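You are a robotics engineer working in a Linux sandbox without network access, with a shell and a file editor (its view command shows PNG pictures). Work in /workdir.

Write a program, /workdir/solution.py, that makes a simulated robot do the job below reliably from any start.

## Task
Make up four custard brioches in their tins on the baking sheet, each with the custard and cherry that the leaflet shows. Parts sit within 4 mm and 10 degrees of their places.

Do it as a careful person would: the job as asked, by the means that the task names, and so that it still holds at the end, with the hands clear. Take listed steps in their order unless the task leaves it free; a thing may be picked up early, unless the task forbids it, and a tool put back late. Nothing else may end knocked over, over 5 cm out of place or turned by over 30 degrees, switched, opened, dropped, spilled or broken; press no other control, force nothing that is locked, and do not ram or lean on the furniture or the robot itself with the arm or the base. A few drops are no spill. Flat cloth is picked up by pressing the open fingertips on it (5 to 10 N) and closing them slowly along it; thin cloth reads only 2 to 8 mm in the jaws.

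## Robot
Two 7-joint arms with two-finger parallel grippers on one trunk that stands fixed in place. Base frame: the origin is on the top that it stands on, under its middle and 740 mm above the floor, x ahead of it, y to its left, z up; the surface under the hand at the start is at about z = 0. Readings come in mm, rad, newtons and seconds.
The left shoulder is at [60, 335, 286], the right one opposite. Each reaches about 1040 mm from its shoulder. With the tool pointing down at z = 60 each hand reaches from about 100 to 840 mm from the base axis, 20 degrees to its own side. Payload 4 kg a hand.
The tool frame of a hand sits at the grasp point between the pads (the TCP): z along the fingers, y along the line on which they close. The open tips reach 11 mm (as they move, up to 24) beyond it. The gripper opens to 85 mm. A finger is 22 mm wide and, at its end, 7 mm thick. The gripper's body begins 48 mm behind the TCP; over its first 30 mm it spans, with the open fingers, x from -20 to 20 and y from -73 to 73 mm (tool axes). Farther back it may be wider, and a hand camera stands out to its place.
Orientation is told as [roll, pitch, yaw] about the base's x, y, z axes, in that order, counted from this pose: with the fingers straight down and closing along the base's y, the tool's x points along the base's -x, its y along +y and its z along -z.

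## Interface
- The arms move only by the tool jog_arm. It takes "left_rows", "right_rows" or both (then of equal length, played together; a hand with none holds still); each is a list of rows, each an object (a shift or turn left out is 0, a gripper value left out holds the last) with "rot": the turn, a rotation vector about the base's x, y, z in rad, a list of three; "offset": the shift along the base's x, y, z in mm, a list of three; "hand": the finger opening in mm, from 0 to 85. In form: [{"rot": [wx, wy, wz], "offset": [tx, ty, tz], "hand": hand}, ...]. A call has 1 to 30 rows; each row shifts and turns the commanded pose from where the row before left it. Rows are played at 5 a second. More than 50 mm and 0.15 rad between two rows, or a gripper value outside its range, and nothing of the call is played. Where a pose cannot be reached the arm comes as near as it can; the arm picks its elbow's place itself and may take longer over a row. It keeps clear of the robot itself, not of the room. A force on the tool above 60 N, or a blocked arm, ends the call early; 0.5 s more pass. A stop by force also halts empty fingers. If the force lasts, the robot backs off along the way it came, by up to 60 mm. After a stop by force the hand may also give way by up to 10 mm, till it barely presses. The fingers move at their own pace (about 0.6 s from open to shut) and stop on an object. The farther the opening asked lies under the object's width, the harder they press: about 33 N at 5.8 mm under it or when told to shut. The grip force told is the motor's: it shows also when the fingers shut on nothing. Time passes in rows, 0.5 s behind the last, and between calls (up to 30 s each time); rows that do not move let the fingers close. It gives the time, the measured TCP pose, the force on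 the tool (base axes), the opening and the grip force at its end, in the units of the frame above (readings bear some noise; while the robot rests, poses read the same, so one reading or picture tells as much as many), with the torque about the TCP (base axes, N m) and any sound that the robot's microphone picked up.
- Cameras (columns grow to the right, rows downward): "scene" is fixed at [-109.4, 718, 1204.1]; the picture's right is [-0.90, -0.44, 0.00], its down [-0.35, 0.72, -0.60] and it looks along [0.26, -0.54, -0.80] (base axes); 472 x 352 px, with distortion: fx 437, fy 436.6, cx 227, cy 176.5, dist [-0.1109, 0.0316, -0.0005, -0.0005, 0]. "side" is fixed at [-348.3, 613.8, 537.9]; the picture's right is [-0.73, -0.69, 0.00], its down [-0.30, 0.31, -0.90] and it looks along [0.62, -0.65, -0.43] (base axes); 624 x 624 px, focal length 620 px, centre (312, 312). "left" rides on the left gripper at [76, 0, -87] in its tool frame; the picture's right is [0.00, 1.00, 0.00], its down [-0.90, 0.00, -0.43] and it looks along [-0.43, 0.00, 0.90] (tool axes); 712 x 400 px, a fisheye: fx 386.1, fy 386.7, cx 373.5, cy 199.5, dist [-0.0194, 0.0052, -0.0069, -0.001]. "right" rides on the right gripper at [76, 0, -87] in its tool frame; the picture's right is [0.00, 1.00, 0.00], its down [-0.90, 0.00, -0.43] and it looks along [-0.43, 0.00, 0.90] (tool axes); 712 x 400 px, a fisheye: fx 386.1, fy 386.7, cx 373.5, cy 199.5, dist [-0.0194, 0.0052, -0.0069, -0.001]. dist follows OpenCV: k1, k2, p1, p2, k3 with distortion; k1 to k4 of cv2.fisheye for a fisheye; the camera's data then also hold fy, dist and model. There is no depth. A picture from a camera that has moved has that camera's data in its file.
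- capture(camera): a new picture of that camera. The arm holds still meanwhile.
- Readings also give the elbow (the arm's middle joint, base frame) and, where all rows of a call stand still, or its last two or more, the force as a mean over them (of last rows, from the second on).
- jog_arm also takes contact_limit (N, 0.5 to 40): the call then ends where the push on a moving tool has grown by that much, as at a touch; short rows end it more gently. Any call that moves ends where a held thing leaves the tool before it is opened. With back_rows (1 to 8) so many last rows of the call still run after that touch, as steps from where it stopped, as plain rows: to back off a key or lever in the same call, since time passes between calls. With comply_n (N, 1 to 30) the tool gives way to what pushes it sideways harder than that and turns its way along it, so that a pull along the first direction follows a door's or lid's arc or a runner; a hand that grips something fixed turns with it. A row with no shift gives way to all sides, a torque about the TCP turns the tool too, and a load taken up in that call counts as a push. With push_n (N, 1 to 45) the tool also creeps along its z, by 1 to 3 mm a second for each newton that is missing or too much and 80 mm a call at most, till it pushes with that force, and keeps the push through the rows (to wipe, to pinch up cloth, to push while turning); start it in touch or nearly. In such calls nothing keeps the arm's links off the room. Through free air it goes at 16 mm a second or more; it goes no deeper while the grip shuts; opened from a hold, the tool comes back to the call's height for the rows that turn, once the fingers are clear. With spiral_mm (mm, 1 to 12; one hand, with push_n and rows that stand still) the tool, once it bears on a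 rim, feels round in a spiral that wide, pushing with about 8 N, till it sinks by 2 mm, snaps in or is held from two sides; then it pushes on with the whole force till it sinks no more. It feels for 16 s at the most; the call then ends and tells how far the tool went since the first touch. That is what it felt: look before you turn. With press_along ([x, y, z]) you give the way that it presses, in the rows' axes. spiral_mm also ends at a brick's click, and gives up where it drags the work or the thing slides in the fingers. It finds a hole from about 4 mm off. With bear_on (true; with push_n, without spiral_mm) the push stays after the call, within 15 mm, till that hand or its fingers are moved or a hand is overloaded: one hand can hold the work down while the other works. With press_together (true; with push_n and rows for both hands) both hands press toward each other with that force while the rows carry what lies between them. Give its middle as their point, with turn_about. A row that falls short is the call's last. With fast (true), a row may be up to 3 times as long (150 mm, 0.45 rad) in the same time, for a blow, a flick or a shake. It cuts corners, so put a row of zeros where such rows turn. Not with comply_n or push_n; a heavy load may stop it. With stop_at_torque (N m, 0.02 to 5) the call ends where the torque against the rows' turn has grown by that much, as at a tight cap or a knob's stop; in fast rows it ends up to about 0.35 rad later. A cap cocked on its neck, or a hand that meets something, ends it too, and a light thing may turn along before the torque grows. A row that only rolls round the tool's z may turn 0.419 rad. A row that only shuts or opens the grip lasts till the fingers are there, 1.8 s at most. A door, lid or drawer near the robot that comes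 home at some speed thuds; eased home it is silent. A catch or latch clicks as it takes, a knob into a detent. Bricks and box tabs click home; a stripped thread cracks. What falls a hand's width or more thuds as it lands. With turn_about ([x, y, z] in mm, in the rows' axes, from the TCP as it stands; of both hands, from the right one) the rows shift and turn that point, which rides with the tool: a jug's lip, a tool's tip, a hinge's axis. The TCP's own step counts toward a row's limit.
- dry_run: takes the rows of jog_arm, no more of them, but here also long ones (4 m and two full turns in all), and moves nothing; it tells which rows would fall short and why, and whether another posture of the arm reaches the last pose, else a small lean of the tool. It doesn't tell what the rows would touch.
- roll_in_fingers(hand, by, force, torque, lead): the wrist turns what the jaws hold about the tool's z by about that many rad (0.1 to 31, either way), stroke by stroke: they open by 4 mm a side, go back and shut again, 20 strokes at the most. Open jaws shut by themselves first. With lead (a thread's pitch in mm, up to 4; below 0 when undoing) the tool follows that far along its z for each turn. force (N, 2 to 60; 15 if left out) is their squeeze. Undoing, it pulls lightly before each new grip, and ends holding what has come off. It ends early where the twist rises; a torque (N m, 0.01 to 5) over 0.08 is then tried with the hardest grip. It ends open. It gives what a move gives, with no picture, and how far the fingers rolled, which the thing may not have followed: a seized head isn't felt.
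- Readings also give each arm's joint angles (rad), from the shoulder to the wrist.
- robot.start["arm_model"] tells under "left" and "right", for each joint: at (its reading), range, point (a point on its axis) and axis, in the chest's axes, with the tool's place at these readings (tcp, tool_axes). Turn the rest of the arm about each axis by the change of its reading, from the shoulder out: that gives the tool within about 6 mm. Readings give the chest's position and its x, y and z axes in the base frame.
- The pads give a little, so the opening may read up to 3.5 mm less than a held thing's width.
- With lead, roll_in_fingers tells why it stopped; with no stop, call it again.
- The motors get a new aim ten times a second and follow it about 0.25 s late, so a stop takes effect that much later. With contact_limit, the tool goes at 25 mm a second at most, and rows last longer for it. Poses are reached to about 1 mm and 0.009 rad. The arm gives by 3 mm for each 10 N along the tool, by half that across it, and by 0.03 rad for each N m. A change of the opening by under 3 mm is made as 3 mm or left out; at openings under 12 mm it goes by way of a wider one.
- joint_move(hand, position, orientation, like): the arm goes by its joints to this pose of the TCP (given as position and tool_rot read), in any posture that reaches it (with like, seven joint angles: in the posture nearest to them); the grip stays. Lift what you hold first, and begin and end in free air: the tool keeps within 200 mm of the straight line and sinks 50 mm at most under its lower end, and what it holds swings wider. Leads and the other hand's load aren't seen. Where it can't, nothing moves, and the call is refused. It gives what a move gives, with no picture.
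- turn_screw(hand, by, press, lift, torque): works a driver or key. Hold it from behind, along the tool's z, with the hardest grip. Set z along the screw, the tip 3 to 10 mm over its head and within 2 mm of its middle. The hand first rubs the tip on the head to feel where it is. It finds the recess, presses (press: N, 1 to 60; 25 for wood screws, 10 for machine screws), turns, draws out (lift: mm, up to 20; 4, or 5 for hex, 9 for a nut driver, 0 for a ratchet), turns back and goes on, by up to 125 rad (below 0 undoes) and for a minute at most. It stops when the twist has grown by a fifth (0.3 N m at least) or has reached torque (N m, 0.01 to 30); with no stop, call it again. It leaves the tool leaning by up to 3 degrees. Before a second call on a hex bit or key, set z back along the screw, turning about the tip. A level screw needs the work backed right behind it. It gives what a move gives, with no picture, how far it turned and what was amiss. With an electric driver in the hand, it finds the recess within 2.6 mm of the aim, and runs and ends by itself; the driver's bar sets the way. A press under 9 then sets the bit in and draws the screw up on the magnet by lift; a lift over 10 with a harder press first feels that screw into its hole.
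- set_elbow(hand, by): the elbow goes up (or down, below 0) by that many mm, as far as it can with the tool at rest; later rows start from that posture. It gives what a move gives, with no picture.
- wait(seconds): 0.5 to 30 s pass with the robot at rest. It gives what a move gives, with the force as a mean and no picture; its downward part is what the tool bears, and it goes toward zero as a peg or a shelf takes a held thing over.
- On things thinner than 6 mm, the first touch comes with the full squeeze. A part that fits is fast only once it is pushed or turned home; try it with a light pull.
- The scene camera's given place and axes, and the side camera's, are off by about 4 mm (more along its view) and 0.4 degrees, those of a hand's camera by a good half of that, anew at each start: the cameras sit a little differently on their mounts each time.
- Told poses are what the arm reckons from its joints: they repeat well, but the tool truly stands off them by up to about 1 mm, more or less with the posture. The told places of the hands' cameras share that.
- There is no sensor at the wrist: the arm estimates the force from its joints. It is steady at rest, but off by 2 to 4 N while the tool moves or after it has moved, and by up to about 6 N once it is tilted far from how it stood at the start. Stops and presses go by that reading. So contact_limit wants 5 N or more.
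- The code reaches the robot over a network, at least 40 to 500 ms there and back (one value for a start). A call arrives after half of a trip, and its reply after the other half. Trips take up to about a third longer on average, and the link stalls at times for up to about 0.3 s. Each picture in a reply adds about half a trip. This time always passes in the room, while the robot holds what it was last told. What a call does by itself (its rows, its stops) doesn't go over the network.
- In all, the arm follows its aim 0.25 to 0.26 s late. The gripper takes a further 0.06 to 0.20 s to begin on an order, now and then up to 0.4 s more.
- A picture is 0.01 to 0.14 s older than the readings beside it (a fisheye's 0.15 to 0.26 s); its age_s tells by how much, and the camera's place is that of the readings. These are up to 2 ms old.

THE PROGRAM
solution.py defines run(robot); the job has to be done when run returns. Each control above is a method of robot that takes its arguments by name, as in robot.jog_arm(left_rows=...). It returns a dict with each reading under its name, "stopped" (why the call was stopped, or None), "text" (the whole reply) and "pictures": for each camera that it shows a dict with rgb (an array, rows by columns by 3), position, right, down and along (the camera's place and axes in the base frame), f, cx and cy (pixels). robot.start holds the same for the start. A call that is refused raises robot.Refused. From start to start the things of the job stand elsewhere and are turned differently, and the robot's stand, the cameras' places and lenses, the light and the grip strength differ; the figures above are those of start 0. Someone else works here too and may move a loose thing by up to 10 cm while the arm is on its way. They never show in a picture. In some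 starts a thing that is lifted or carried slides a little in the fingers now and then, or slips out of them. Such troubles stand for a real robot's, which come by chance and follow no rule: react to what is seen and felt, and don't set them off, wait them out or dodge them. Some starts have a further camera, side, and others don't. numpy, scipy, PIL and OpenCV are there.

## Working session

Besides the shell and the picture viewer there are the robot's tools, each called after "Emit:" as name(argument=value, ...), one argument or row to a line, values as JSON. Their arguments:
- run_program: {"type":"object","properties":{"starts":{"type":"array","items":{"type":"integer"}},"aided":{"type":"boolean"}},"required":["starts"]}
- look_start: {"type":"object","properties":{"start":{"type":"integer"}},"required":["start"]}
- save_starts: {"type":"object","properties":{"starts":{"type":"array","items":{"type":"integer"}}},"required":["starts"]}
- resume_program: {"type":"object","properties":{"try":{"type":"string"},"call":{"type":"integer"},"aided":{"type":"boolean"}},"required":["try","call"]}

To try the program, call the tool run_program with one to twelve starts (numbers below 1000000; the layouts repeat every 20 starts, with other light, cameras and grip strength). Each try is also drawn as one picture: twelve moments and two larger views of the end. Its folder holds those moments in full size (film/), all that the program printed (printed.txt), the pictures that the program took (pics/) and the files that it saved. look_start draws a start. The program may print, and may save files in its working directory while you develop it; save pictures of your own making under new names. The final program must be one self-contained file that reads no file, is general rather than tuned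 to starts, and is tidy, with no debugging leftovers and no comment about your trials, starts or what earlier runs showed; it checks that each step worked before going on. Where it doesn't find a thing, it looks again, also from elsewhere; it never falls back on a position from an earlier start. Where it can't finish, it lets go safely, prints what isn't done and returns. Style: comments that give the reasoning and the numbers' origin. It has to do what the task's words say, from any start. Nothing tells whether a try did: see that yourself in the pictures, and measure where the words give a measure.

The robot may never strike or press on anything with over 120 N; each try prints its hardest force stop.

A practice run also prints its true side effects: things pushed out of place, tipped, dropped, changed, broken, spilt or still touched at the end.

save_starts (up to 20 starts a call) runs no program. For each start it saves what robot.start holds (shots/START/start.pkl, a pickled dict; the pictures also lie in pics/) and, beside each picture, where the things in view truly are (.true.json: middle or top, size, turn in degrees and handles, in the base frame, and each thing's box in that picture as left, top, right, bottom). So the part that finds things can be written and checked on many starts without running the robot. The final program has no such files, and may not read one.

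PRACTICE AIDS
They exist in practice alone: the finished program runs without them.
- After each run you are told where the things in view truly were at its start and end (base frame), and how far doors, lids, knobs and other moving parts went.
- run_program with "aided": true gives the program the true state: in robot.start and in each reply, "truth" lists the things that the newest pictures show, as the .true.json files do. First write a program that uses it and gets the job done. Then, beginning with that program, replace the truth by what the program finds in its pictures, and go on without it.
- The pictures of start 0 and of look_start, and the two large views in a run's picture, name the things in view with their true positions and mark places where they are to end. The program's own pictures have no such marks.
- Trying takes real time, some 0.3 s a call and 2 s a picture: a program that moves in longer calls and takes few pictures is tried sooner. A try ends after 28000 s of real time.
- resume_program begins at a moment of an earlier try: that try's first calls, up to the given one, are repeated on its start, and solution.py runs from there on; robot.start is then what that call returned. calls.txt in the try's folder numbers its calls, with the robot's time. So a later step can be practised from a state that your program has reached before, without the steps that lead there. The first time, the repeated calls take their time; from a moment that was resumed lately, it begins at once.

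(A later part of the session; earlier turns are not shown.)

```bash
cd /workdir && cat src/d_scene.py
```

```text
# ------------------------------------------------------------------------------------ the workplace

# Heights over the table and sizes, from pictures taken at known places.
BOARD_TOP, SHEET_FLOOR, RING_TOP, SHEET_RIM = 12.0, 16.5, 22.5, 25.0
SHEET_HALF, RING_RADII = 110.0, (18.7, 25.0)
LEAFLET_LEAN, LEAFLET_TOP = 0.44, 300.0
RINGS = np.array([(-50, 50, 0), (50, -50, 0), (50, 50, 0), (-50, -50, 0)], float)  # ahead, to the left

# What the leaflet shows for each ring, from the bottom up.
RECIPES = 2 * [("silver", "dough", "vanilla", "red")] + 2 * [("black", "dough", "chocolate", "green")]
STOCK = {colour: sum(colour in recipe for recipe in RECIPES) for colour in KINDS}

SHOULDER = np.array([60.0, 335.0, 286.0])

FOUND = 0.36  # the score from which a fit counts; chance edges give up to about 0.3
# The score that a part in plain sight reaches; dark and mirroring ones show fewer of their edges.
PLAIN = {"silver": 0.5, "black": 0.5, "chocolate": 0.5, "dough": 0.7, "vanilla": 0.7, "red": 0.7, "green": 0.7}


@dataclass
class Slab:
    """A level rectangle."""
    centre: np.ndarray
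    heading: float
    half: np.ndarray

    @property
    def axes(self):
        c, s = np.cos(self.heading), np.sin(self.heading)
        return np.array([[c, -s, 0], [s, c, 0], [0, 0, 1.0]])

    def outside(self, points):
        """The level distance from its outline; below zero inside."""
        q = abs(((points - self.centre) @ self.axes)[..., :2]) - self.half
        return corner_gap(q[..., 0], q[..., 1])

    def outward(self, point):
        """The heading that leads out over the nearest side."""
        q = ((point - self.centre) @ self.axes)[:2]
        side = np.argmax(abs(q) - self.half)
        return self.heading + side * np.pi / 2 + (q[side] < 0) * np.pi


class Plan:
    """Views laid onto a level grid, each cell mostly from the view that sees it most squarely."""
    STEP = 2.5

    def __init__(self, views, height):
        eyes = np.array([v.eye for v in views])
        low, high = (f(eyes[:, :2] + s * 1.5 * eyes[:, 2:], axis=0) for f, s in ((np.min, -1), (np.max, 1)))
        # Nothing can lie farther back than the arms' feet, and nothing farther out can be fetched.
        xs = np.arange(max(low[0], 50), min(high[0], 680), self.STEP)
        ys = np.arange(max(low[1], -850), min(high[1], 850), self.STEP)
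        self.points = np.stack(np.meshgrid(xs, ys, [height], indexing="ij"), axis=-1)[:, :, 0]
        self.layers = []
        for view in views:
            pixels, sight = view.project(self.points), self.points - view.eye
            square = sight[..., 2] ** 2 / np.sum(sight * sight, axis=-1)
            weight = view.sees(pixels) * (square > 0.25) * square ** 5 * (300 / (view.eye[2] - height)) ** 3
            self.layers.append((view, pixels.astype(np.float32), weight.astype(np.float32)))
        self.weight = sum(weight for _, _, weight in self.layers)

    def of(self, image_of):
        total = sum(weight * View.sample(image_of(view), pixels) for view, pixels, weight in self.layers)
        return total / (self.weight + 1e-9)

    def largest(self, mask, closing, opening):
        """The largest patch of a mask, rid of gaps and spurs under these sizes, as a filled mask."""
        mask = mask.astype(np.uint8)
        for step, size in ((cv2.MORPH_CLOSE, closing), (cv2.MORPH_OPEN, opening)):
            mask = cv2.morphologyEx(mask, step, np.ones((int(size / self.STEP) | 1,) * 2, np.uint8))
        outlines = cv2.findContours(mask, cv2.RETR_EXTERNAL, cv2.CHAIN_APPROX_NONE)[0]
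        filled = np.zeros_like(mask)
        if outlines:
            cv2.drawContours(filled, [max(outlines, key=cv2.contourArea)], -1, 1, cv2.FILLED)
        return filled > 0

    def slab(self, mask):
        """The rectangle of a mask. Each side goes by its median, so things on it don't shift it."""
        border = self.points[mask & (cv2.erode(mask.astype(np.uint8), np.ones((3, 3), np.uint8)) == 0)] * [1, 1, 0]
        if len(border) < 100:
            return None
        heading = wrap(4 * np.radians(cv2.minAreaRect(border[:, :2].astype(np.float32))[2])) / 4
        for _ in range(2):
            axes = Slab(np.zeros(3), heading, np.zeros(2)).axes
            q = border @ axes
            sides = [(k, q[abs(q[:, k] - end(q[:, k])) < 12]) for k in (0, 1) for end in (np.min, np.max)]
            longest = max(sides, key=lambda side: len(side[1]))
            k, run = longest[0], longest[1][np.argsort(longest[1][:, 1 - longest[0]])]
            step = np.diff([np.median(part, axis=0) for part in np.array_split(run, 2)], axis=0)[0]
            heading += (2 * k - 1) * step[k] / step[1 - k]
        at = np.array([np.median(run[:, k]) for k, run in sides]).reshape(2, 2)
        return Slab(axes @ [*at.mean(axis=1), 0], heading, np.diff(at)[:, 0] / 2 + self.STEP / 2)

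    def blobs(self, like, radius):
        """The middles of patches of about this radius, the plainest first."""
        r = radius / self.STEP
        response = cv2.GaussianBlur(like, (0, 0), 0.5 * r) - cv2.GaussianBlur(like, (0, 0), 1.3 * r)
        # A whole disc gives 0.6; a sixth of that still lets half-hidden things through.
        peak = (response >= cv2.dilate(response, np.ones((int(1.6 * r) | 1,) * 2, np.uint8))) & (response > 0.1)
        return self.points[peak][np.argsort(-response[peak])]


def upright(height):
    """Priors for a thing that stands upright with its middle at this height."""
    def priors(centre, axes):
        lean = np.cross(axes[:, 2], UP * np.sign(axes[2, 2]))
        return [keep_shift(UP, height - centre[2], 0.05)] + [keep_turn(e, lean @ e, 0.001) for e in np.eye(3)[:2]]
    return priors


def resting(kind, ground, tilt, play):
    """Priors for a part that touches this ground at about this tilt, pointing any way."""
    def priors(centre, axes):
        axis = axes[:, 2]
        return [keep_shift(UP, ground + kind.depth(axis) - centre[2], 0.5),
                keep_turn(unit(np.cross(UP, axis)), tilt - np.arccos(np.clip(axis[2], -1, 1)), play)]
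    return priors


def near(part, shift, lean):
    """Priors for a part that is within about these amounts of where it is thought to be."""
    def priors(centre, axes):
        back = np.cross(axes[:, 2], part.axis)
        return ([keep_shift(e, (part.centre - centre) @ e, s) for e, s in zip(np.eye(3), shift * np.ones(3))]
                + [keep_turn(e, back @ e, lean) for e in np.eye(3)])
    return priors


class Scene:
    """What is known of the board, the sheet, the leaflet and the parts."""

    def __init__(self):
        self.board = self.sheet = self.leaflet = None
        self.loose = []
        self.stacks = [[] for _ in RINGS]
        self.held = None

    @property
    def parts(self):
        return self.loose + [part for stack in self.stacks for part in stack]

    def ring(self, k):
        return self.sheet.centre + self.sheet.axes @ RINGS[k] + SHEET_FLOOR * UP

    def place(self, k, colour):
        """A part of this colour as it belongs on ring k."""
        return Part(colour, self.ring(k) + KINDS[colour].seated * UP, UP)

    def from_rings(self, points):
        """The level distance from the middle of the nearest ring."""
        return np.linalg.norm(abs(((points - self.sheet.centre) @ self.sheet.axes)[..., :2]) - abs(RINGS[0, :2]), axis=-1)

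    def ground(self, point):
        if self.sheet.outside(point) < 0:
            return SHEET_FLOOR
        return BOARD_TOP if self.board.outside(point) < 0 else 0.0

    # ---- the board, the sheet and the leaflet

    def find_furniture(self, views):
        """Find board, sheet and leaflet in views that cover the table. Tells whether all were there."""
        plan = Plan(views, BOARD_TOP)
        board = plan.slab(plan.largest(plan.of(lambda v: v.likeness("wood")) > 0.5, 12, 15))
        if board is None or board.half.min() < SHEET_HALF:
            return False
        self.board = board
        plan = Plan(views, SHEET_RIM)
        wood = plan.of(lambda v: v.likeness("wood"))
        sheet = plan.slab(plan.largest((wood < 0.5) & (board.outside(plan.points) < 0), 5, 80))
        if sheet is None:
            return False
        earlier, self.sheet = self.sheet, Slab(sheet.centre, sheet.heading, np.full(2, SHEET_HALF))
        if earlier:
            self._carry_stacks(earlier)
        self._find_leaflet(Plan(views, 0.0))
        return self.refit_sheet(views, (10, 6, 4, 2, 1.5)) > FOUND

    def _find_leaflet(self, plan):
        """Its foot: where paper, far lighter than the table, begins behind the board."""
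        q = (plan.points - self.board.centre) @ self.board.axes
        behind = (q[..., 0] > self.board.half[0] + 4) & (abs(q[..., 1]) < self.board.half[1]) & (plan.weight > 0)
        light = plan.of(lambda v: v.light)
        # If it isn't made out, the whole strip behind the board is kept clear of.
        self.leaflet = Slab(self.board.centre + self.board.axes[:, 0] * (self.board.half[0] + 15),
                            self.board.heading, np.array([0, self.board.half[1]]))
        if behind.sum() > 1000:
            middle = np.mean(np.percentile(light[behind], (30, 90)))
            paper = plan.largest(behind & (light > middle), 8, 8)
            paper = plan.largest(paper, 0, 25)
            if paper.sum() > 1000:
                foot = plan.slab(paper & (q[..., 0] < q[paper][:, 0].min() + 35))
                if foot and foot.half[1] > 150:
                    self.leaflet = Slab(foot.centre - foot.axes[:, 0] * foot.half[0], foot.heading, foot.half * [0, 1])

    def _carry_stacks(self, earlier):
        for part in (part for stack in self.stacks for part in stack):
            part.centre = self.sheet.centre + self.sheet.axes @ ((part.centre - earlier.centre) @ earlier.axes)

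    def _sheet_edges(self, centre, axes, view):
        """Both edges of the rim's bright top, and both feet of each empty ring seen from above."""
        along, spokes = np.linspace(-92, 92, 24)[:, None], circle(1.0, 0.0, 24)
        groups = []
        for outward in circle(1.0, 0.0, 4) @ axes.T:
            side = np.cross(UP, outward)
            # Seen from inside, that top lies between the dark wall and the wood.
            if (view.eye - centre) @ outward < SHEET_HALF + 20:
                for half, outer, lighter in ((SHEET_HALF, True, 0), (SHEET_HALF - 2.6, False, 1)):
                    points = centre + half * outward + along * side + (SHEET_RIM - 1) * UP
                    groups.append((points, across_sight(points, side, np.tile(outward, (24, 1)), view.eye), outer, lighter))
        for middle, stack in zip(centre + RINGS @ axes.T, self.stacks):
            if not stack and unit(view.eye - middle)[2] > 0.8:
                for radius in RING_RADII:
                    points = middle + radius * spokes + (SHEET_FLOOR + 1) * UP
                    groups.append((points, across_sight(points, np.cross(UP, spokes), spokes, view.eye), False, 0))
        edges = Edges.joined(groups, "grey", faint=0.08)
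        return self.visible(edges.only(np.linalg.norm(edges.points - view.eye, axis=1) < 1.6 * view.eye[2]), view)

    def refit_sheet(self, views, reaches):
        """Correct the sheet's place from these views if they bear it out; returns the score."""
        start = self.sheet

        def priors(centre, axes):
            return (upright(0.0)(centre, axes) + [keep_shift(e, (start.centre - centre) @ e, 5) for e in np.eye(3)[:2]]
                    + [keep_turn(UP, start.heading - np.arctan2(axes[1, 0], axes[0, 0]), 0.03)])

        centre, axes, seen, found = fit_edges(self._sheet_edges, start.centre, start.axes, views, priors, reaches)
        score = seen @ found / max(seen.sum(), 20)
        if score > FOUND:
            self.sheet = Slab(centre * [1, 1, 0], np.arctan2(axes[1, 0], axes[0, 0]), start.half)
        return score

    # ---- the parts

    def visible(self, edges, view, own=()):
        """Those edge points that neither the fingers, the board nor other parts hide."""
        edges = edges.only(view.sees(view.project(edges.points)))
        points, eye = edges.points, view.eye
        if not len(points):
            return edges
        share = (BOARD_TOP - points[:, 2]) / (eye[2] - points[:, 2])
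        keep = (share < 0) | (self.board.outside(points + share[:, None] * (eye - points)) > 1)
        sights = unit(points - eye)
        for other in self.parts + ([self.held] if self.held else []):
            toward = other.centre - eye
            if other not in own and toward @ toward - np.max(sights @ toward) ** 2 < (1.3 * other.kind.radius) ** 2:
                keep &= ~other.hides(points, eye)
        return edges.only(keep)

    def views_of(self, point, radius, views, count):
        """The nearest few views that show most of a ball at this point."""
        ball = point + np.vstack([circle(radius, 0, 8), np.zeros(3)])
        showing = [v for v in views if v.sees(v.project(ball)).mean() > 0.5 and unit(v.eye - point)[2] > 0.4]
        return sorted(showing, key=lambda v: np.linalg.norm(v.eye - point))[:count]

    def slide(self, guess, views, reach, own):
        """The guess shifted on the level, by up to `reach`, to where it agrees best with the views."""
        steps = np.arange(-reach, reach + 1, 2.0)
        shifts = np.array(list(itertools.product(steps, steps, [0.0])))
        showing = [(view, self.visible(guess.edges(view), view, own)) for view in views]
        showing = [(view, edges) for view, edges in showing if len(edges.points) >= 8]
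        if not showing:
            return guess
        total = sum(view.agreement(edges, shifts) for view, edges in showing)
        part = guess.moved(guess.centre + shifts[np.argmax(total)], guess.axis)
        part.score = total.max() / sum(len(edges.points) for _, edges in showing)
        return part

    def fit(self, guess, views, priors, reaches, own=()):
        """The part that fits the views best near this guess. `own` lists what it may be a copy of."""
        def edges_of(centre, axes, view):
            return self.visible(guess.moved(centre, axes[:, 2]).edges(view), view, own)

        centre, axes, seen, found = fit_edges(edges_of, guess.centre, frame_about(guess.axis), views, priors, reaches)
        part = guess.moved(centre, axes[:, 2])
        fill = np.concatenate([part.fill(edges_of(centre, axes, view), view) for view in views] + [[0.0]]).mean()
        # The right colour fills over 0.7 of the wall, a wrong one under 0.25.
        part.score = seen @ found / max(seen.sum(), 16) * ramp(fill, 0.25, 0.6)
        return part

    def could_rest(self, part):
        """A part is neither inside the board or the leaflet nor held up by thin air."""
        cloud = part.cloud()
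        inside = min(corner_gap(self.board.outside(cloud), cloud[:, 2] - BOARD_TOP).min(), self.leaflet_gap(cloud).min())
        foot = cloud[cloud[:, 2] < cloud[:, 2].min() + 2]
        return inside > -5 and (foot[0, 2] < 5 or self.board.outside(foot).min() < -2)

    def identify(self, colour, point, views, own=()):
        """Try every way in which a part of this colour could rest near this point."""
        kind = KINDS[colour]
        views = self.views_of(point, kind.radius, views, 4)
        if not views:
            return None
        sight = point - views[0].eye
        from_edge = self.board.outside(point)
        grounds = {self.ground(point)} | ({0.0, BOARD_TOP} if abs(from_edge) < kind.radius else set())

        def best_of(poses, count):
            """Slide each (ground, tilt, heading, play) into place, then fit the likeliest few."""
            rough = []
            for ground, tilt, heading, play in poses:
                axis = tilted(tilt, self.board.outward(point) + heading)
                height = ground + kind.depth(axis)
                guess = Part(colour, point + sight * 0.6 * (height - point[2]) / sight[2], axis)
                guess.centre[2] = height
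                priors = resting(kind, ground, tilt, play) if play else upright(height)
                rough.append((self.slide(guess, views[:3], 0.6 * kind.radius + 4, own), priors))
            rough.sort(key=lambda fit: -fit[0].score)
            fits = [self.fit(part, views, priors, (4, 3, 2, 1.5, 1.5), own) for part, priors in rough[:count]]
            for part in fits:
                part.score *= self.could_rest(part)
            return max(fits, key=lambda part: part.score)

        standing = best_of([(g, 0.0, 0.0, 0.0) for g in grounds], 2)
        if kind is CHERRY or (from_edge < -kind.radius and standing.score > PLAIN[colour] + 0.1):
            return standing
        poses = [(g, kind.lying, a, 0.04) for g in grounds for a in np.arange(12) * np.pi / 6]
        if abs(from_edge) < kind.radius + 12:  # it may be propped on the board's edge
            poses += [(0.0, tilt, a, 0.15) for tilt in (0.35, 0.6) for a in (-0.4, 0.0, 0.4)]
        if kind is not CUSTARD:  # a custard's two ends are told apart by its dimple, from close by
            poses += [(g, np.pi, 0.0, 0.0) for g in grounds]
        tipped = best_of(poses, 4)
        return tipped if tipped.score > standing.score + 0.02 else standing  # it has more freedom to fit with

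    def perched(self, place, views):
        """The best fit to a part that has come down on this place askew or off its middle."""
        kind = place.kind
        tilts = [] if kind is CHERRY else itertools.product((0.45, kind.lying), np.arange(8) * np.pi / 4)
        axes = [UP] + [tilted(tilt, heading) for tilt, heading in tilts]
        axes += [-UP] if kind in (TIN, DOUGH) else []
        rough = [self.slide(place.moved(place.centre + rise * UP, axis), views, 16, ()) for axis in axes for rise in (0, 5, 10)]
        rough.sort(key=lambda part: -part.score)
        part = max((self.fit(guess, views, near(guess, 4, 0.2), (4, 3, 2, 1.5, 1.5)) for guess in rough[:5]),
                   key=lambda part: part.score)
        part.tell_ends(views)
        return part

    def covered(self, k):
        return any(np.linalg.norm((part.centre - self.ring(k))[:2]) < 25 for part in self.loose)

    def track(self, part, views):
        """The part as these views show it, taking it to rest in the same way as before."""
        kind = part.kind
        ground = min((0.0, BOARD_TOP, SHEET_FLOOR), key=lambda g: abs(part.centre[2] - kind.depth(part.axis) - g))
        if abs(part.axis[2]) > 0.999:
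            priors = upright(part.centre[2])
        elif abs(part.centre[2] - kind.depth(part.axis) - ground) < 2:
            priors = resting(kind, ground, part.tilt, 0.05)
        else:
            priors = near(part, (5, 5, 1), 0.1)
        return self.fit(part, views, priors, (0.3 * kind.radius + 2, 4, 3, 2, 1.5, 1.5), [part])

    def in_plain_view(self, part, view):
        if np.linalg.norm(part.centre - view.eye) > 270 or unit(view.eye - part.centre)[2] < 0.3:
            return False
        edges = part.edges(view)
        return len(self.visible(edges, view, [part]).points) > 0.7 * len(edges.points)

    def refresh(self, views, point, radius):
        """Bring the loose parts around this point up to date: some may have gone, others come."""
        for part in self.loose:
            showing = [view for view in views if self.in_plain_view(part, view)]
            if showing and np.linalg.norm((part.centre - point)[:2]) < radius:
                part.take_over(self.track(part, self.views_of(part.centre, 0, showing, 3) or showing))
        self.loose = [part for part in self.loose if part.score > FOUND]
        self.search(views, point, radius)

    def lacking(self, colour):
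        return STOCK[colour] - sum(part.colour == colour for part in self.parts + [self.held] if part)

    @property
    def complete(self):
        return all(self.lacking(colour) <= 0 for colour in KINDS)

    def search(self, views, point, radius):
        """Look for loose parts around this point, and all over the views for those that are lacking."""
        plan = Plan(views, 25.0)
        in_room = self.leaflet_gap(plan.points) > 5
        in_room &= (self.board.outside(plan.points) < 130) & (self.robot_gap(plan.points) > 5)
        for colour, kind in KINDS.items():
            like = plan.of(lambda v: v.likeness(colour))
            if colour == "silver":  # grey on grey only shows by its glints
                on_wood = (self.board.outside(plan.points) < -5) & (self.sheet.outside(plan.points) > 5)
                like *= np.maximum(on_wood, plan.of(View.glints) * ~self._glints_anyway(plan.points))
            self._search_seats(colour, views)
            spots = plan.blobs(like * in_room, kind.radius)
            if self.lacking(colour) <= 0:
                spots = spots[np.linalg.norm((spots - point)[:, :2], axis=1) < radius]
            for spot in spots[:2 * STOCK[colour] + 4]:
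                if not self.explains(spot, colour, views):
                    same = [p for p in self.loose if p.colour == colour and p.gap(spot) < 10]
                    part = self.identify(colour, spot, views, same)
                    if part and part.score > FOUND:
                        self._admit(part)
            # Of more finds than there can be, the doubtful ones go; the others stay till they are looked at.
            own = sorted((p for p in self.loose if p.colour == colour), key=lambda p: -p.score)
            surplus = [p for p in own[max(len(own) + self.lacking(colour), 0):] if p.score < PLAIN[colour] + 0.1]
            self.loose = [p for p in self.loose if p not in surplus]

    def _search_seats(self, colour, views):
        """What is lacking may lie on any ring that waits for its kind. It takes two views to tell how high."""
        for k, (stack, recipe) in enumerate(zip(self.stacks, RECIPES)):
            place = self.place(k, colour)
            waits = [KINDS[due] for due in recipe[len(stack):][:1]] == [place.kind]
            if waits and self.lacking(colour) > 0 and any(self.stacks) and not self.covered(k):
                showing = self.views_of(place.centre, place.kind.radius, views, 3)
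                part = len(showing) > 1 and self.perched(place, showing)
                if part and part.score > PLAIN[colour] - 0.05:
                    self.loose.append(part)

    def explains(self, spot, colour, views):
        """Whether a patch of colour at this spot is only a known part, or lies behind one."""
        known = [p for p in self.parts + [self.held] if p and (p.score > PLAIN[p.colour] or p not in self.loose)]
        eyes = [view.eye for view in self.views_of(spot, 0, views, 1)]
        return any(p.gap(spot) < 0 or any(p.colour == colour and p.hides(spot[None], eye)[0] for eye in eyes)
                   for p in known)

    def _glints_anyway(self, points):
        """The sheet's rim, its rings and the leaflet's foot."""
        return ((abs(self.sheet.outside(points) + 6) < 14) | (abs(self.from_rings(points) - 22) < 7)
                | (self.leaflet.outside(points) < 18))

    def _admit(self, part):
        """Add a find, unless it overlaps something that is better borne out."""
        rivals = [p for p in self.parts if p.gap(part.centre) < 0 or part.gap(p.centre) < 0]
        if all(p in self.loose and p.score / PLAIN[p.colour] < part.score / PLAIN[part.colour] for p in rivals):
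            same = [p for p in rivals if p.colour == part.colour][:1]
            self.loose = [p for p in self.loose if p not in rivals] + (same or [part])
            self.loose[-1].take_over(part)

    def check_top(self, k, views):
        """Measure the uppermost part on ring k. Tells whether it is there, upright and in its place."""
        part = self.stacks[k][-1]
        place = self.place(k, part.colour)
        views = self.views_of(place.centre, part.kind.radius, views, 3)
        seen = self.fit(place, views, upright(place.centre[2]), (5, 4, 3, 2, 1.5, 1.5), [part])
        seen.tell_ends([] if self.held else views)
        off = np.linalg.norm(seen.centre - place.centre)
        # The task allows 4 mm and 0.17 rad. One view can only catch what is plainly wrong; several
        # measure to about 0.5 mm and 0.03 rad, and that much is kept back.
        good = seen.score > FOUND and seen.stands and off < (3.5 if len(views) > 1 else 4.5)
        if good and len(views) > 1 and part.kind is not CHERRY:
            good = self.fit(seen, views, near(seen, (3, 3, 1), 0.2), (3, 2, 1.5, 1.5), [part]).tilt < 0.14
        if good:
            part.take_over(seen)
        return good

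    def stack_holds(self, k, views):
        """Whether these views bear out what is listed for ring k, as far as it can be seen."""
        return not self.stacks[k] or self.covered(k) or self.check_top(k, views)

    # ---- room to move in

    def leaflet_gap(self, points):
        """The gap to the leaflet, and to the wall that may stand right behind its 200 mm deep prop."""
        q = (points - self.leaflet.centre) @ self.leaflet.axes
        before = q[..., 2] * np.sin(LEAFLET_LEAN) - q[..., 0] * np.cos(LEAFLET_LEAN)
        leaflet = np.maximum(corner_gap(abs(q[..., 1]) - self.leaflet.half[1], before), q[..., 2] - LEAFLET_TOP)
        return np.minimum(leaflet, 200 - q[..., 0])

    @staticmethod
    def robot_gap(points):
        """The gap to the arms' pedestals and to the camera mast with its bracket."""
        x, y, z = points[..., 0], points[..., 1], points[..., 2]
        pedestals = corner_gap(np.hypot(x - SHOULDER[0], abs(y) - SHOULDER[1]) - 50, z - SHOULDER[2] - 60)
        bracket = corner_gap(corner_gap(x - 85, abs(y) - 30), abs(z - 95) - 20)
        return np.minimum(np.minimum(pedestals, bracket), np.hypot(x, y) - 52)

    def gap(self, points, extra=0.0, ignore=()):
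        """The least room that any of these points has, less its `extra`."""
        z = points[:, 2]
        gaps = np.minimum(np.minimum(self.leaflet_gap(points), self.robot_gap(points)), z)
        low = z < 130  # a finished brioche is 81 high
        if low.any():
            p, z, on_sheet = points[low], z[low], self.sheet.outside(points[low])
            from_ring = self.from_rings(p)
            solids = [gaps[low], corner_gap(self.board.outside(p), z - BOARD_TOP),
                      corner_gap(on_sheet, z - SHEET_FLOOR), corner_gap(abs(on_sheet + 4) - 4, z - SHEET_RIM),
                      corner_gap(abs(from_ring - np.mean(RING_RADII)) - np.ptp(RING_RADII) / 2, z - RING_TOP)]
            first, last = p.min(axis=0) - 70, p.max(axis=0) + 70
            solids += [part.gap(p) for part in self.parts
                       if part not in ignore and np.all((part.centre > first) & (part.centre < last))]
            gaps[low] = np.min(solids, axis=0)
        return np.min(gaps - extra)
```

```bash
cd /workdir && cat src/f_plan.py
```

```text
# ---------------------------------------------------------------------------------------- planning

TRAVEL_FLOOR = 62.0  # nothing of the hand or its load travels lower: 10 over the tallest loose part
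MOST_PITCH = 0.95  # beyond this the hand's body comes down on the board


@dataclass
class Stance:
    """An arm's pose at a part that it takes or leaves."""
    arm: Arm
    pose: np.ndarray
    opening: float  # with which the fingers come or go
    load: Part  # the part, in the tool frame
    cost: float


def best_first(stances, examine, patience=None):
    """The stances that pass `examine`, which may add to their cost, cheapest first.

    They have to come cheapest first too, so that it is run on as few as possible and `patience` at most.
    """
    queue = []
    for k, stance in enumerate(itertools.islice(stances, patience)):
        while queue and queue[0][0] <= stance.cost:
            yield heapq.heappop(queue)[-1]
        stance = examine(stance)
        if stance:
            heapq.heappush(queue, (stance.cost, k, stance))
    while queue:
        yield heapq.heappop(queue)[-1]


def by_cost(stances):
    return sorted(stances, key=lambda stance: stance.cost)


def pitch_cost(pitch):
    return (pitch / (0.5 if pitch > 0 else 0.42)) ** 2  # pitched below 0, the camera hangs low


def leaving_pitches(load, seating):
    """The pitches at which a held part may be let go, each with its cost."""
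    kind = load.kind
    tilts = [(0.0, 0.0)]
    if not seating:
        # If one turn of the wrist can't stand it up, it is laid on its side in the open, at a high cost,
        # or even left upside down. From just past level (1.65 rad) every part still falls onto its side.
        others = (kind.rights / 2, 0.3), (kind.rights, 1.2), (kind.lying, 10.0), (1.65, 11.0), (np.pi, 25.0)
        tilts += [(sign * tilt, cost) for tilt, cost in others for sign in (-1, 1)]
    elif abs(load.axis[1]) > 0.12:  # it leans toward one pad, which no pitch makes up for
        return []
    pitches = [(wrap(np.arctan2(load.axis[0], -load.axis[2]) + tilt), cost) for tilt, cost in tilts]
    return [(pitch, cost + pitch_cost(pitch)) for pitch, cost in pitches if abs(pitch) < MOST_PITCH]


class Planner:
    """Finds grips, releases, viewpoints and routes that have room and are within reach."""

    def __init__(self, scene, arms):
        self.scene, self.arms = scene, arms

    @staticmethod
    def bulk(pose, opening, load=None):
        """Points all over the hand, at one opening or several, and its load; and the extra room of each."""
        points, extra = hand_cloud(*np.unique(np.round(opening)))
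        if load:
            points, extra = np.vstack([points, load.cloud()]), np.append(extra, np.zeros(len(load.kind.cloud)))
        return pose[:3] + points @ attitude(pose).T, extra

    def room(self, pose, opening, load=None, ignore=()):
        return self.scene.gap(*self.bulk(pose, opening, load), ignore)

    def aloft(self, pose, opening, load=None, room=3.0):
        """The pose raised to where the hand could sink by 10 mm and still have this room, or None."""
        points, extra = self.bulk(pose, opening, load)
        least = max(TRAVEL_FLOOR - np.min(points[:, 2] - extra), 0)
        ignore = [self.scene.held]
        for rise in least + np.arange(0, 130, 6):
            if self.scene.gap(points + (rise - 10) * UP, extra, ignore) > room:
                return shifted(pose, rise * UP)
        return None

    def route(self, arm, start, goal, opening, load=None):
        """Poses from above the start to above the goal, as low as is safe; None if there is no way."""
        # Where turning on the way would swing the hand into something, it turns over the board's middle.
        middle = [self.scene.board.centre[0], (start[1] + goal[1]) / 2, max(start[2], goal[2])]
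        for stations in ([start, goal], [start, np.append(middle, start[3:]), np.append(middle, goal[3:]), goal]):
            poses = []
            for pose in np.vstack([arm.across(a, b) for a, b in zip(stations, stations[1:])]):
                # Start and goal may be tight; away from them more room is asked for, as corners get cut.
                room = np.clip(0.2 * min(apart(pose, start), apart(pose, goal)), 2, 8)
                poses.append(self.aloft(pose, opening, load, room))
                if poses[-1] is None:
                    break
            else:
                poses = np.array(poses)
                poses[:, 2] = maximum_filter1d(poses[:, 2], 5)  # it climbs before it comes to a thing
                if all(arm.reaches(pose) for pose in poses[1:]):
                    return [*poses[:-1:2], poses[-1]]
        return None

    def settle(self, stance, part, rises):
        """The stance, raised by the least of `rises` that frees the fingers, if the way up from it is clear."""
        def free(rise):
            return all(self.room(shifted(stance.pose, rise * UP), opening, ignore=[part]) > 1.2
                       for opening in (stance.load.kind.squeeze, stance.opening))

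        if not free(rises[-1]):
            return None
        rise = next(filter(free, rises[:-1]), rises[-1])
        column = [shifted(stance.pose, (rise + height) * UP) for height in (9, 20, 35, 55)]
        room = min(self.room(above, stance.opening) for above in column)
        if room < 3 or not stance.arm.reaches(column[-1]):
            return None
        return replace(stance, pose=shifted(stance.pose, rise * UP),
                       cost=stance.cost + 0.1 * (rise - rises[0]) + (max(10 - room, 0) / 5) ** 2)

    @staticmethod
    def openings(kind):
        """Open jaws leave 13 mm a side if they can, else 6; each with its cost."""
        return [(min(2 * (kind.radius + spare), 85), cost) for spare, cost in ((13, 0.0), (6, 0.3))]

    def grips(self, part, place, seating, busy, habit):
        """Ways to take a part, best first, each good for seating it at `place` or else for putting it aside.

        `habit` is the cost of each radian that the busy arm has to turn for it; the other arm counts as ten.
        """
        kind = part.kind
        # A custard is about as wide all along, so upside down it is taken by its foot.
        waist = part.centre + kind.girth * (UP if kind is CUSTARD and part.tilt > 2.5 else part.axis)
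        # A tilted part can only be righted by jaws that close square to its tilt.
        leans = kind is not CHERRY and np.hypot(*part.axis[:2]) > 0.08
        yaws = heading_of(part.axis) + np.arange(-2, 3) * np.pi if leans else np.arange(-24, 25) * np.pi / 12
        # Where on the pads it is pinched: across them, up from their tips, and what that costs.
        pinches = [(0, kind.bite, 0.2), (0, kind.bite - 1.5, 0.8), (0, kind.bite - 3, 2.0)]
        if not seating:
            pinches += [(0, kind.bite + 3, 0.0), (-6, kind.bite, 1.5), (6, kind.bite, 1.5)]
        stances = []
        for yaw, pitch, (across, bite, shallow) in itertools.product(yaws, np.arange(-6, 7) * 0.15, pinches):
            pose = pose_with([across, 0, tip_reach(kind.squeeze) - bite], waist, yaw, pitch)
            arms = [arm for arm in self.arms if arm.reaches(pose)]
            load = arms and part.in_frame(pose[:3], attitude(pose))
            ahead = [cost for _, cost in leaving_pitches(load, seating)] if arms else []
            for arm, (opening, narrow) in itertools.product(arms, self.openings(kind) if ahead else []):
                change = habit * (np.linalg.norm((pose - arm.pose)[3:]) if arm is busy else 10)
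                stances.append(Stance(arm, pose, opening, load,
                                      pitch_cost(pitch) + min(ahead) + arm.strain(pose) + shallow + narrow + change))
        spots = [] if seating else self.spots(part, place)

        def foresee(grip):
            release = next(self.releases(grip, place if seating else None, spots, part), None)
            foreseen = min(cost for _, cost in leaving_pitches(grip.load, seating))
            return release and replace(grip, cost=grip.cost + release.cost - foreseen)

        return best_first(best_first(by_cost(stances), lambda grip: self.settle(grip, part, [0.0])), foresee, 150)

    def releases(self, grip, place, spots, part=None):
        """Ways to let go of what this grip holds, best first: at `place` if given, else on one of the spots."""
        arm, load, kind = grip.arm, grip.load, grip.load.kind
        stances = []
        for (pitch, leaning), yaw in itertools.product(leaving_pitches(load, bool(place)), np.arange(-12, 13) * np.pi / 6):
            axis = attitude([0, 0, 0, yaw, pitch]) @ load.axis
            for centre, remote in [(place.centre, 0.0)] if place else [(s + kind.depth(axis) * UP, c) for s, c in spots]:
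                pose = pose_with(load.centre, centre, yaw, pitch)
                if arm.reaches(pose) and (abs(axis[2]) > 0.8 or self.can_right(centre, axis)):
                    cost = leaning + remote + arm.strain(pose) + 0.1 * abs(yaw - grip.pose[3])
                    stances += [Stance(arm, pose, opening, load, cost + narrow) for opening, narrow in self.openings(kind)]
        # Half a millimetre keeps it from being pressed down, and a drop of up to 5 mm does it no harm.
        # While it is yet to be taken, some of that is kept back for what the grip may turn out to be.
        rises = np.arange(0.5, 3.1 if part and place else 5.1, 0.5)
        return best_first(by_cost(stances), lambda stance: self.settle(stance, part, rises), 60)

    def can_right(self, centre, axis):
        """Whether a part lying so could be stood up: for that the hand leans 0.55 rad toward its top."""
        pose = np.array([*centre, heading_of(axis), 0.55])
        behind = centre - 200 * attitude(pose)[:, 2]  # where the hand, some 90 mm across, is bulkiest
        return any(arm.at_ease(pose) for arm in self.arms) and self.scene.gap(behind[None]) > 90

    def spots(self, part, place):
        """Free spots on the board from which one arm could take this part on to its place, with costs."""
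        board, radius = self.scene.board, part.kind.radius
        grid = itertools.product(*(np.arange(55 - half, half - 55, 15) for half in board.half), [BOARD_TOP])
        points = board.centre + np.array(list(grid)) @ board.axes.T
        free = np.min([self.scene.sheet.outside(points)] + [np.linalg.norm((points - p.centre)[:, :2], axis=1) - p.kind.radius
                                                             for p in self.scene.loose if p is not part], axis=0) - radius
        costs = np.linalg.norm(points - part.centre, axis=1) / 400 + ramp(free, 60, 20)
        spots = []
        for k in np.argsort(costs):
            if (len(spots) < 10 and free[k] > 20 and all(np.linalg.norm(points[k] - s) > 50 for s, _ in spots)
                    and any(all(arm.at_ease(np.array([*p[:2], 60, 0, 0])) for p in (points[k], place.centre))
                            for arm in self.arms)):
                spots.append((points[k], costs[k]))
        return spots

    def viewpoints(self, point, distance, aside, busy, yaws=np.arange(-8, 9) * np.pi / 8, pitches=(0.2, 0, 0.4, 0.6, 0.8)):
        """Poses that show this point in mid-picture, or from `aside` mm to its side; best first."""
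        aim = CAMERA_AT + distance * CAMERA_ALONG + [0, aside, 0]
        stances = []
        for arm, yaw, pitch in itertools.product(self.arms, yaws, pitches):
            pose = pose_with(aim, point, yaw, pitch)
            if arm.reaches(pose):
                change = 0.3 * abs(yaw - arm.pose[3]) if arm is busy else 1.0
                stances.append(Stance(arm, pose, 85.0, None, arm.strain(pose) + 2 * abs(pitch - pitches[0]) + change))

        def examine(stance):
            pose = self.aloft(stance.pose, stance.opening, room=8.0)
            if pose is None or not stance.arm.reaches(pose):
                return None
            return replace(stance, pose=pose, cost=stance.cost + (pose[2] - stance.pose[2]) / 40)

        return best_first(by_cost(stances), examine, 40)
```

```bash
cd /workdir && cat src/g_job.py
```

```text
# ----------------------------------------------------------------------------------------- the job

# Rows of survey poses for the left hand (x, z, pitch, the y's); the right hand keeps 630 mm to its
# right. From each the camera sees about 350 x 500 mm of the table, so together they overlap on all
# that the arms can reach. The second set is for another try from elsewhere.
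SURVEYS = [[(442, 227, 0.25, (50, 260, 470)), (271, 219, 0.445, (470, 260, 50))],
           [(410, 190, 0.2, (10, 160, 400, 600)), (300, 190, 0.55, (600, 400, 160, 10))]]
TOUCH = 7.0  # N: the least that ends a descent without the force reading's drift doing so
TRIES = 8  # moves spent on one part before it is given up


class Job:
    def __init__(self, robot):
        self.robot, self.readings = robot, dict(robot.start)
        self.arms = [Arm(robot, self.readings, name) for name in ("left", "right")]
        self.arm = self.arms[0]  # the one at work; the other one rests
        self.scene = Scene()
        self.planner = Planner(self.scene, self.arms)
        self.grip = None  # the stance in which the held part was taken, with that part as it now sits
        self.surveys = itertools.cycle(SURVEYS)

    # ---- moving

    @property
    def load(self):
        return self.grip and self.grip.load

    def move(self, poses, **options):
        arrived = self.arm.follow(poses, **options)
        if self.grip and not self.arm.feels_load() and not self.measure_load(self.look()):
            self.let_go()
            raise Setback("the part has slipped out of the fingers")
        return arrived

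    def rise(self):
        above = self.planner.aloft(self.arm.pose, self.arm.opening, self.load, room=2.0)
        above = shifted(self.arm.pose, 50 * UP) if above is None else above
        if apart(above, self.arm.pose) > 2:
            self.move([above], step=15)

    def route(self, goal, opening=None):
        """The fingers change to `opening` on the way, and they reach farther the more they are shut."""
        arm = self.arm
        return self.planner.route(arm, arm.pose, goal, [arm.opening, opening or arm.opening], self.load)

    def travel(self, goal, opening=None):
        """Go to a pose above `goal`: first straight up, then across."""
        arm = self.arm
        route = self.route(goal, opening)
        if route is None:
            raise Setback("there is no clear way")
        if route[0][2] > arm.pose[2] + 2:
            self.move(route[:1], step=15)
        if not self.move(route[1:], opening=opening):
            raise Setback("the arm didn't get there")

    def park(self):
        arm = self.arm
        if not arm.resting:
            try:
                self.travel(arm.rest, 85.0)
            except Setback:  # high up and over the board's middle, any turn is free
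                high = np.array([330, arm.pose[1], 220, *arm.pose[3:]])
                arm.follow([shifted(arm.pose, 60 * UP), high, arm.rest], opening=85.0)
        if not arm.elbow_out:
            arm.turn_elbow_out()

    def choose(self, stances):
        """The first of these stances that the robot confirms it can get to; its arm takes over the work."""
        for stance in itertools.islice(stances, 12):
            if stance.arm is not self.arm:
                self.park()
                self.arm = stance.arm
            route = self.route(stance.pose, None if self.grip else stance.opening)
            if route and self.arm.can_follow(route + [stance.pose]):
                return stance
        return None

    # ---- looking

    def look(self):
        view = self.arm.look()
        self.scene.held = self.load and self.load.out_of_frame(view.tool_at, view.tool_axes)
        return view

    def look_from(self, viewpoints):
        """The view from the best of these viewpoints, in a list that is empty if none can be reached."""
        stance = self.choose(viewpoints)
        if stance is None:
            return []
        self.travel(stance.pose, stance.opening)
        return [self.look()]

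    def look_around(self, point, distance=190):
        """Views of this point from three places side by side, as far as they can be reached."""
        views = []
        for aside in (-70, 0, 70):
            views += self.look_from(self.planner.viewpoints(point, distance, aside, self.arm))
        if not views:
            raise Setback("there is nowhere to look from")
        return views

    def sweep(self, left, right):
        """Move both hands at once, high over the table."""
        count = max(len(spaced([arm.pose, goal], 45)) for arm, goal in zip(self.arms, (left, right)))
        rows = {}
        for arm, goal in zip(self.arms, (left, right)):
            rows[f"{arm.name}_rows"] = arm.rows([*np.linspace(arm.pose, goal, count + 1)[1:], goal])
            rows[f"{arm.name}_rows"][0]["hand"] = 85.0
            arm.yaw = goal[3]
        self.readings.update(self.robot.jog_arm(**rows))

    def survey(self):
        """Picture the whole table with both cameras and find everything on it. Tells whether it could."""
        views = {arm: [] for arm in self.arms}
        for x, z, pitch, ys in next(self.surveys):
            for y in ys:
                self.sweep(np.array([x, y, z, 0, pitch]), np.array([x, y - 630, z, 0, pitch]))
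                for arm in self.arms:
                    views[arm].append(arm.look())
        self.sweep(*(arm.rest for arm in self.arms))
        for arm, own in views.items():
            if not arm.lens.mount.any():
                arm.lens = calibrate(own)
                for view in own:
                    view.correct(arm.lens)
        views = sum(views.values(), [])
        if not self.scene.find_furniture(views):
            return False
        self.scene.loose = []
        self.scene.search(views, self.scene.board.centre, np.inf)
        return True

    def check_sheet(self):
        """Look the sheet over, and take out of the stacks what isn't in its place. Tells whether all was."""
        scene = self.scene
        views = self.look_around(scene.sheet.centre + 40 * UP, 240)
        if scene.refit_sheet(views, (5, 3, 2, 1.5)) < FOUND:
            self.park()
            self.survey()
            views = self.look_around(scene.sheet.centre + 40 * UP, 240)
        count = sum(map(len, scene.stacks))
        scene.refresh(views, scene.sheet.centre, 200)
        for k, stack in enumerate(scene.stacks):
            if not scene.stack_holds(k, views):
                close = self.look_around(stack[-1].centre)
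                while not scene.stack_holds(k, close):
                    stack.pop()
                    scene.search(close + views, scene.ring(k), 60)
        return count == sum(map(len, scene.stacks))

    def examine(self, part):
        """Work out from close by just how a part lies."""
        scene = self.scene
        views = self.look_around(part.centre)
        scene.refresh(views, part.centre, 80)
        if part not in scene.loose:
            return
        found = scene.identify(part.colour, part.centre, views, [part])
        if found and found.score > part.score - 0.03:
            if part.kind is CUSTARD and found.axis @ part.axis < 0:  # its outline doesn't tell its ends
                found.axis = -found.axis
            part.take_over(found)
        if part.kind is CUSTARD and abs(part.axis[2]) < 0.7:  # lying, it shows an end only to a low camera
            yaws = heading_of(part.axis) + np.arange(-2, 3) * np.pi
            views += self.look_from(self.planner.viewpoints(part.centre, 160, 0, self.arm, yaws, (-0.6, -0.45)))
            part.take_over(scene.track(part, views[-3:]))
        part.tell_ends(views)

    def measure_load(self, view):
        """Follow any slide in the fingers, and tell whether the part is still there."""
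        load, guess = self.load, self.scene.held
        sight = unit(guess.centre - view.eye)

        def priors(centre, axes):  # one view hardly shows how far away a thing is
            return near(guess, 4, 0.25)(centre, axes) + [keep_shift(sight, (guess.centre - centre) @ sight, 0.5)]

        seen = self.scene.fit(guess, [view], priors, (7, 5, 4, 3, 2, 1.5, 1.5, 1), [guess])
        if seen.score < FOUND:
            return False
        seen = seen.in_frame(view.tool_at, view.tool_axes)
        # A sighting errs by about 1 mm and 0.05 rad, so it counts fully only from three times that.
        slide, lean = (seen.centre - load.centre) * [1, 0, 1], seen.axis - load.axis
        load.centre = load.centre + slide * ramp(np.linalg.norm(slide), 1.0, 3.0)
        if load.kind is not CHERRY:  # a ball's lean doesn't show
            load.axis = unit(load.axis + lean * ramp(np.linalg.norm(lean), 0.07, 0.17))
        self.scene.held = load.out_of_frame(view.tool_at, view.tool_axes)
        return True

    # ---- taking and leaving

    def take(self, part, place, seating):
        """Grip a loose part and lift it. Tells whether it is held so that it can go straight to its place."""
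        scene, examined, seen = self.scene, False, False
        for _ in range(5):
            if not part.stands and not examined:
                self.examine(part)
                examined, seen = True, False
            if part not in scene.loose:
                raise Setback(f"the {part} isn't where it was")
            habit = 3.0 if seen else 0.03  # once it has looked, the hand stays as it is if it can
            grip = seating and part.stands and self.choose(self.planner.grips(part, place, True, self.arm, habit))
            direct = bool(grip)
            grip = grip or self.choose(self.planner.grips(part, place, False, self.arm, habit))
            if not grip:
                raise Setback(f"there is no way to grip the {part}")
            # What the camera saw from within this distance is as good as what it would see from there.
            if seen and apart(self.arm.pose, with_height(grip.pose, self.arm.pose[2])) < 25:
                self.travel(grip.pose, grip.opening)
                self.close_on(part, grip)
                return direct
            self.travel(grip.pose, grip.opening)
            view = self.look()
            scene.refresh([view], part.centre, 80)
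            if part in scene.loose and not examined:
                part.tell_ends([view])
            seen = True
        raise Setback(f"the {part} looks different each time")

    def close_on(self, part, grip):
        arm = self.arm
        if not arm.follow([grip.pose], step=10, contact_limit=TOUCH):
            raise Setback(f"the fingers met something beside the {part}")
        arm.trim(grip.pose)
        if not arm.pinch(part.kind):
            arm.set_opening(grip.opening)
            raise Setback(f"the fingers didn't get hold of the {part}")
        self.scene.loose.remove(part)
        load = part.in_frame(arm.reading("position"), arm.axes)
        load.centre[1] = 0.0  # the jaws have centred it
        self.grip = replace(grip, load=load)
        self.rise()

    def let_go(self):
        self.grip = self.scene.held = None

    def releases(self, k, seating):
        scene, load = self.scene, self.load
        place = scene.place(k, load.colour)
        if not seating:
            taken = load.out_of_frame(self.grip.pose[:3], attitude(self.grip.pose))
            return self.planner.releases(self.grip, None, self.planner.spots(taken, place))
        if scene.stacks[k]:
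            # Aim at the hollow as it is, but up to 1 mm toward the ring, so that offsets don't add up.
            off = (scene.stacks[k][-1].centre - place.centre) * [1, 1, 0]
            place.centre += off - unit(off) * min(np.linalg.norm(off), 1.0)
        return self.planner.releases(self.grip, place, [])

    def leave(self, k, seating):
        """Set the held part into its seat on ring k, or else on a free spot. Tells whether it was seated."""
        scene, arm, looked_at = self.scene, self.arm, None
        for _ in range(5):
            release = self.choose(self.releases(k, True)) if seating else None
            seating = release is not None
            release = release or self.choose(self.releases(k, False))
            if release is None:
                raise Setback(f"there is nowhere to put the {self.load}")
            part = self.load.out_of_frame(release.pose[:3], attitude(release.pose))
            if looked_at is not None and np.linalg.norm(part.centre - looked_at) < 25:
                self.set_down(release)
                break
            # From 40 mm past it, the camera looks steeply down on the place, clear of what is held.
            above = self.planner.aloft(release.pose, arm.opening, self.load)
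            past = shifted(release.pose if above is None else above, 40 * level(release.pose[3]))
            route = self.route(past)
            self.travel(past if route and arm.can_follow(route) else release.pose)
            view, looked_at = self.look(), part.centre
            self.measure_load(view)
            if seating:
                if not (scene.check_top(k, [view]) if scene.stacks[k] else scene.refit_sheet([view], (4, 3, 2, 1.5)) > FOUND):
                    raise Setback(f"the seat for the {self.load} isn't as it was")
            else:
                scene.refresh([view], part.centre, 80)
        else:
            raise Setback(f"the place for the {self.load} looks different each time")
        if seating:
            scene.stacks[k].append(scene.place(k, part.colour))
        else:
            tilt = min((0.0, part.kind.lying, np.pi), key=lambda rest: abs(rest - part.tilt))
            axis = tilted(tilt, heading_of(part.axis))
            scene.loose.append(part.moved([*part.centre[:2], BOARD_TOP + part.kind.depth(axis)], axis))
        self.rise()
        if seating and not scene.check_top(k, [self.look()]):
            raise Setback(f"the {part} doesn't sit right")
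        return seating

    def set_down(self, release):
        self.travel(release.pose)
        self.arm.trim(with_height(release.pose, self.arm.pose[2]))
        if self.move([release.pose], step=10, contact_limit=TOUCH):
            self.arm.trim(release.pose)
        elif apart(self.arm.pose, release.pose) > 4:  # nearer than that, it has only met its seat early
            raise Setback(f"the {self.load} met something on its way down")
        self.arm.set_opening(release.opening)
        self.let_go()

    # ---- the order of work

    def advance(self, k):
        """One move toward the next part on ring k: seat it, stand it up, or clear a stray off the sheet."""
        scene = self.scene
        colour = RECIPES[k][len(scene.stacks[k])]
        place = scene.place(k, colour)
        strays = [p for p in scene.loose if scene.sheet.outside(p.centre) < 0]
        parts = strays or [p for p in scene.loose if p.colour == colour]
        if not parts:
            self.park()
            self.survey()
            return
        # Those that stand go first, which leaves more room for standing the others up.
        part = min(parts, key=lambda p: (p.colour == colour, p.score < PLAIN[p.colour] - 0.1, not p.stands,
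                                         np.linalg.norm(p.centre - place.centre)))
        self.leave(k, self.take(part, place, part.colour == colour and len(strays) < 2))

    def recover(self, k):
        """After a setback: free the hand, then see how things stand where it happened."""
        scene = self.scene
        self.rise()
        point = self.arm.pose[:3] * [1, 1, 0] + 25 * UP
        if self.grip:
            self.leave(k, False)
        if scene.sheet.outside(point) > 40:
            scene.refresh(self.look_around(point, 230), point, 200)
        if scene.sheet.outside(point) <= 40 or not scene.complete:
            self.check_sheet()
        if not scene.complete:  # what has gone astray may be in the way anywhere
            self.park()
            self.survey()

    def work(self):
        for self.arm in self.arms:
            if not self.arm.elbow_out:
                self.arm.follow([self.arm.rest])
                self.arm.turn_elbow_out()
        if not any(self.survey() for _ in range(3)):
            return
        stacks, tries = self.scene.stacks, dict.fromkeys(itertools.product(range(4), repeat=2), 0)
        troubled, current = False, 0
        for _ in range(4 * len(tries) + 2 * TRIES):
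            # The leaflet's order: all tins, all dough, all custard, all cherries, each the silver ones first.
            due = [(layer, k) for (layer, k), count in tries.items() if len(stacks[k]) == layer and count < TRIES]
            layer, k = due[0] if due else (4, 0)
            try:
                if troubled:
                    self.recover(k)
                elif layer > current:  # each layer is looked over before the next one hides it
                    if self.check_sheet():
                        current = layer
                        if not due:
                            return
                else:
                    current = layer
                    tries[layer, k] += 1
                    if not self.arm.elbow_out:
                        self.park()
                    self.advance(k)
                troubled = False
            except Setback as setback:
                print(f"Taking stock: {setback}.")
                troubled = bool(self.grip) or not troubled

    def finish(self):
        """Leave nothing in the fingers, take the hands away and tell what is missing."""
        if self.grip:
            self.arm.follow([shifted(self.arm.pose, -(self.arm.pose[2] - 10) * UP)], step=10, contact_limit=TOUCH)
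            self.arm.set_opening(self.grip.opening)
            self.let_go()
        if self.scene.sheet:
            self.park()
        lacking = [f"{Part(colour, UP, UP)} on ring {k + 1}"
                   for k, (recipe, stack) in enumerate(zip(RECIPES, self.scene.stacks)) for colour in recipe[len(stack):]]
        print("Not done: " + ", ".join(lacking) + "." if lacking else "All four brioches are made up.")


def run(robot):
    job = Job(robot)
    try:
        job.work()
    except robot.Refused as refusal:
        print(f"The robot refused a call: {refusal}")
    finally:
        job.finish()
```

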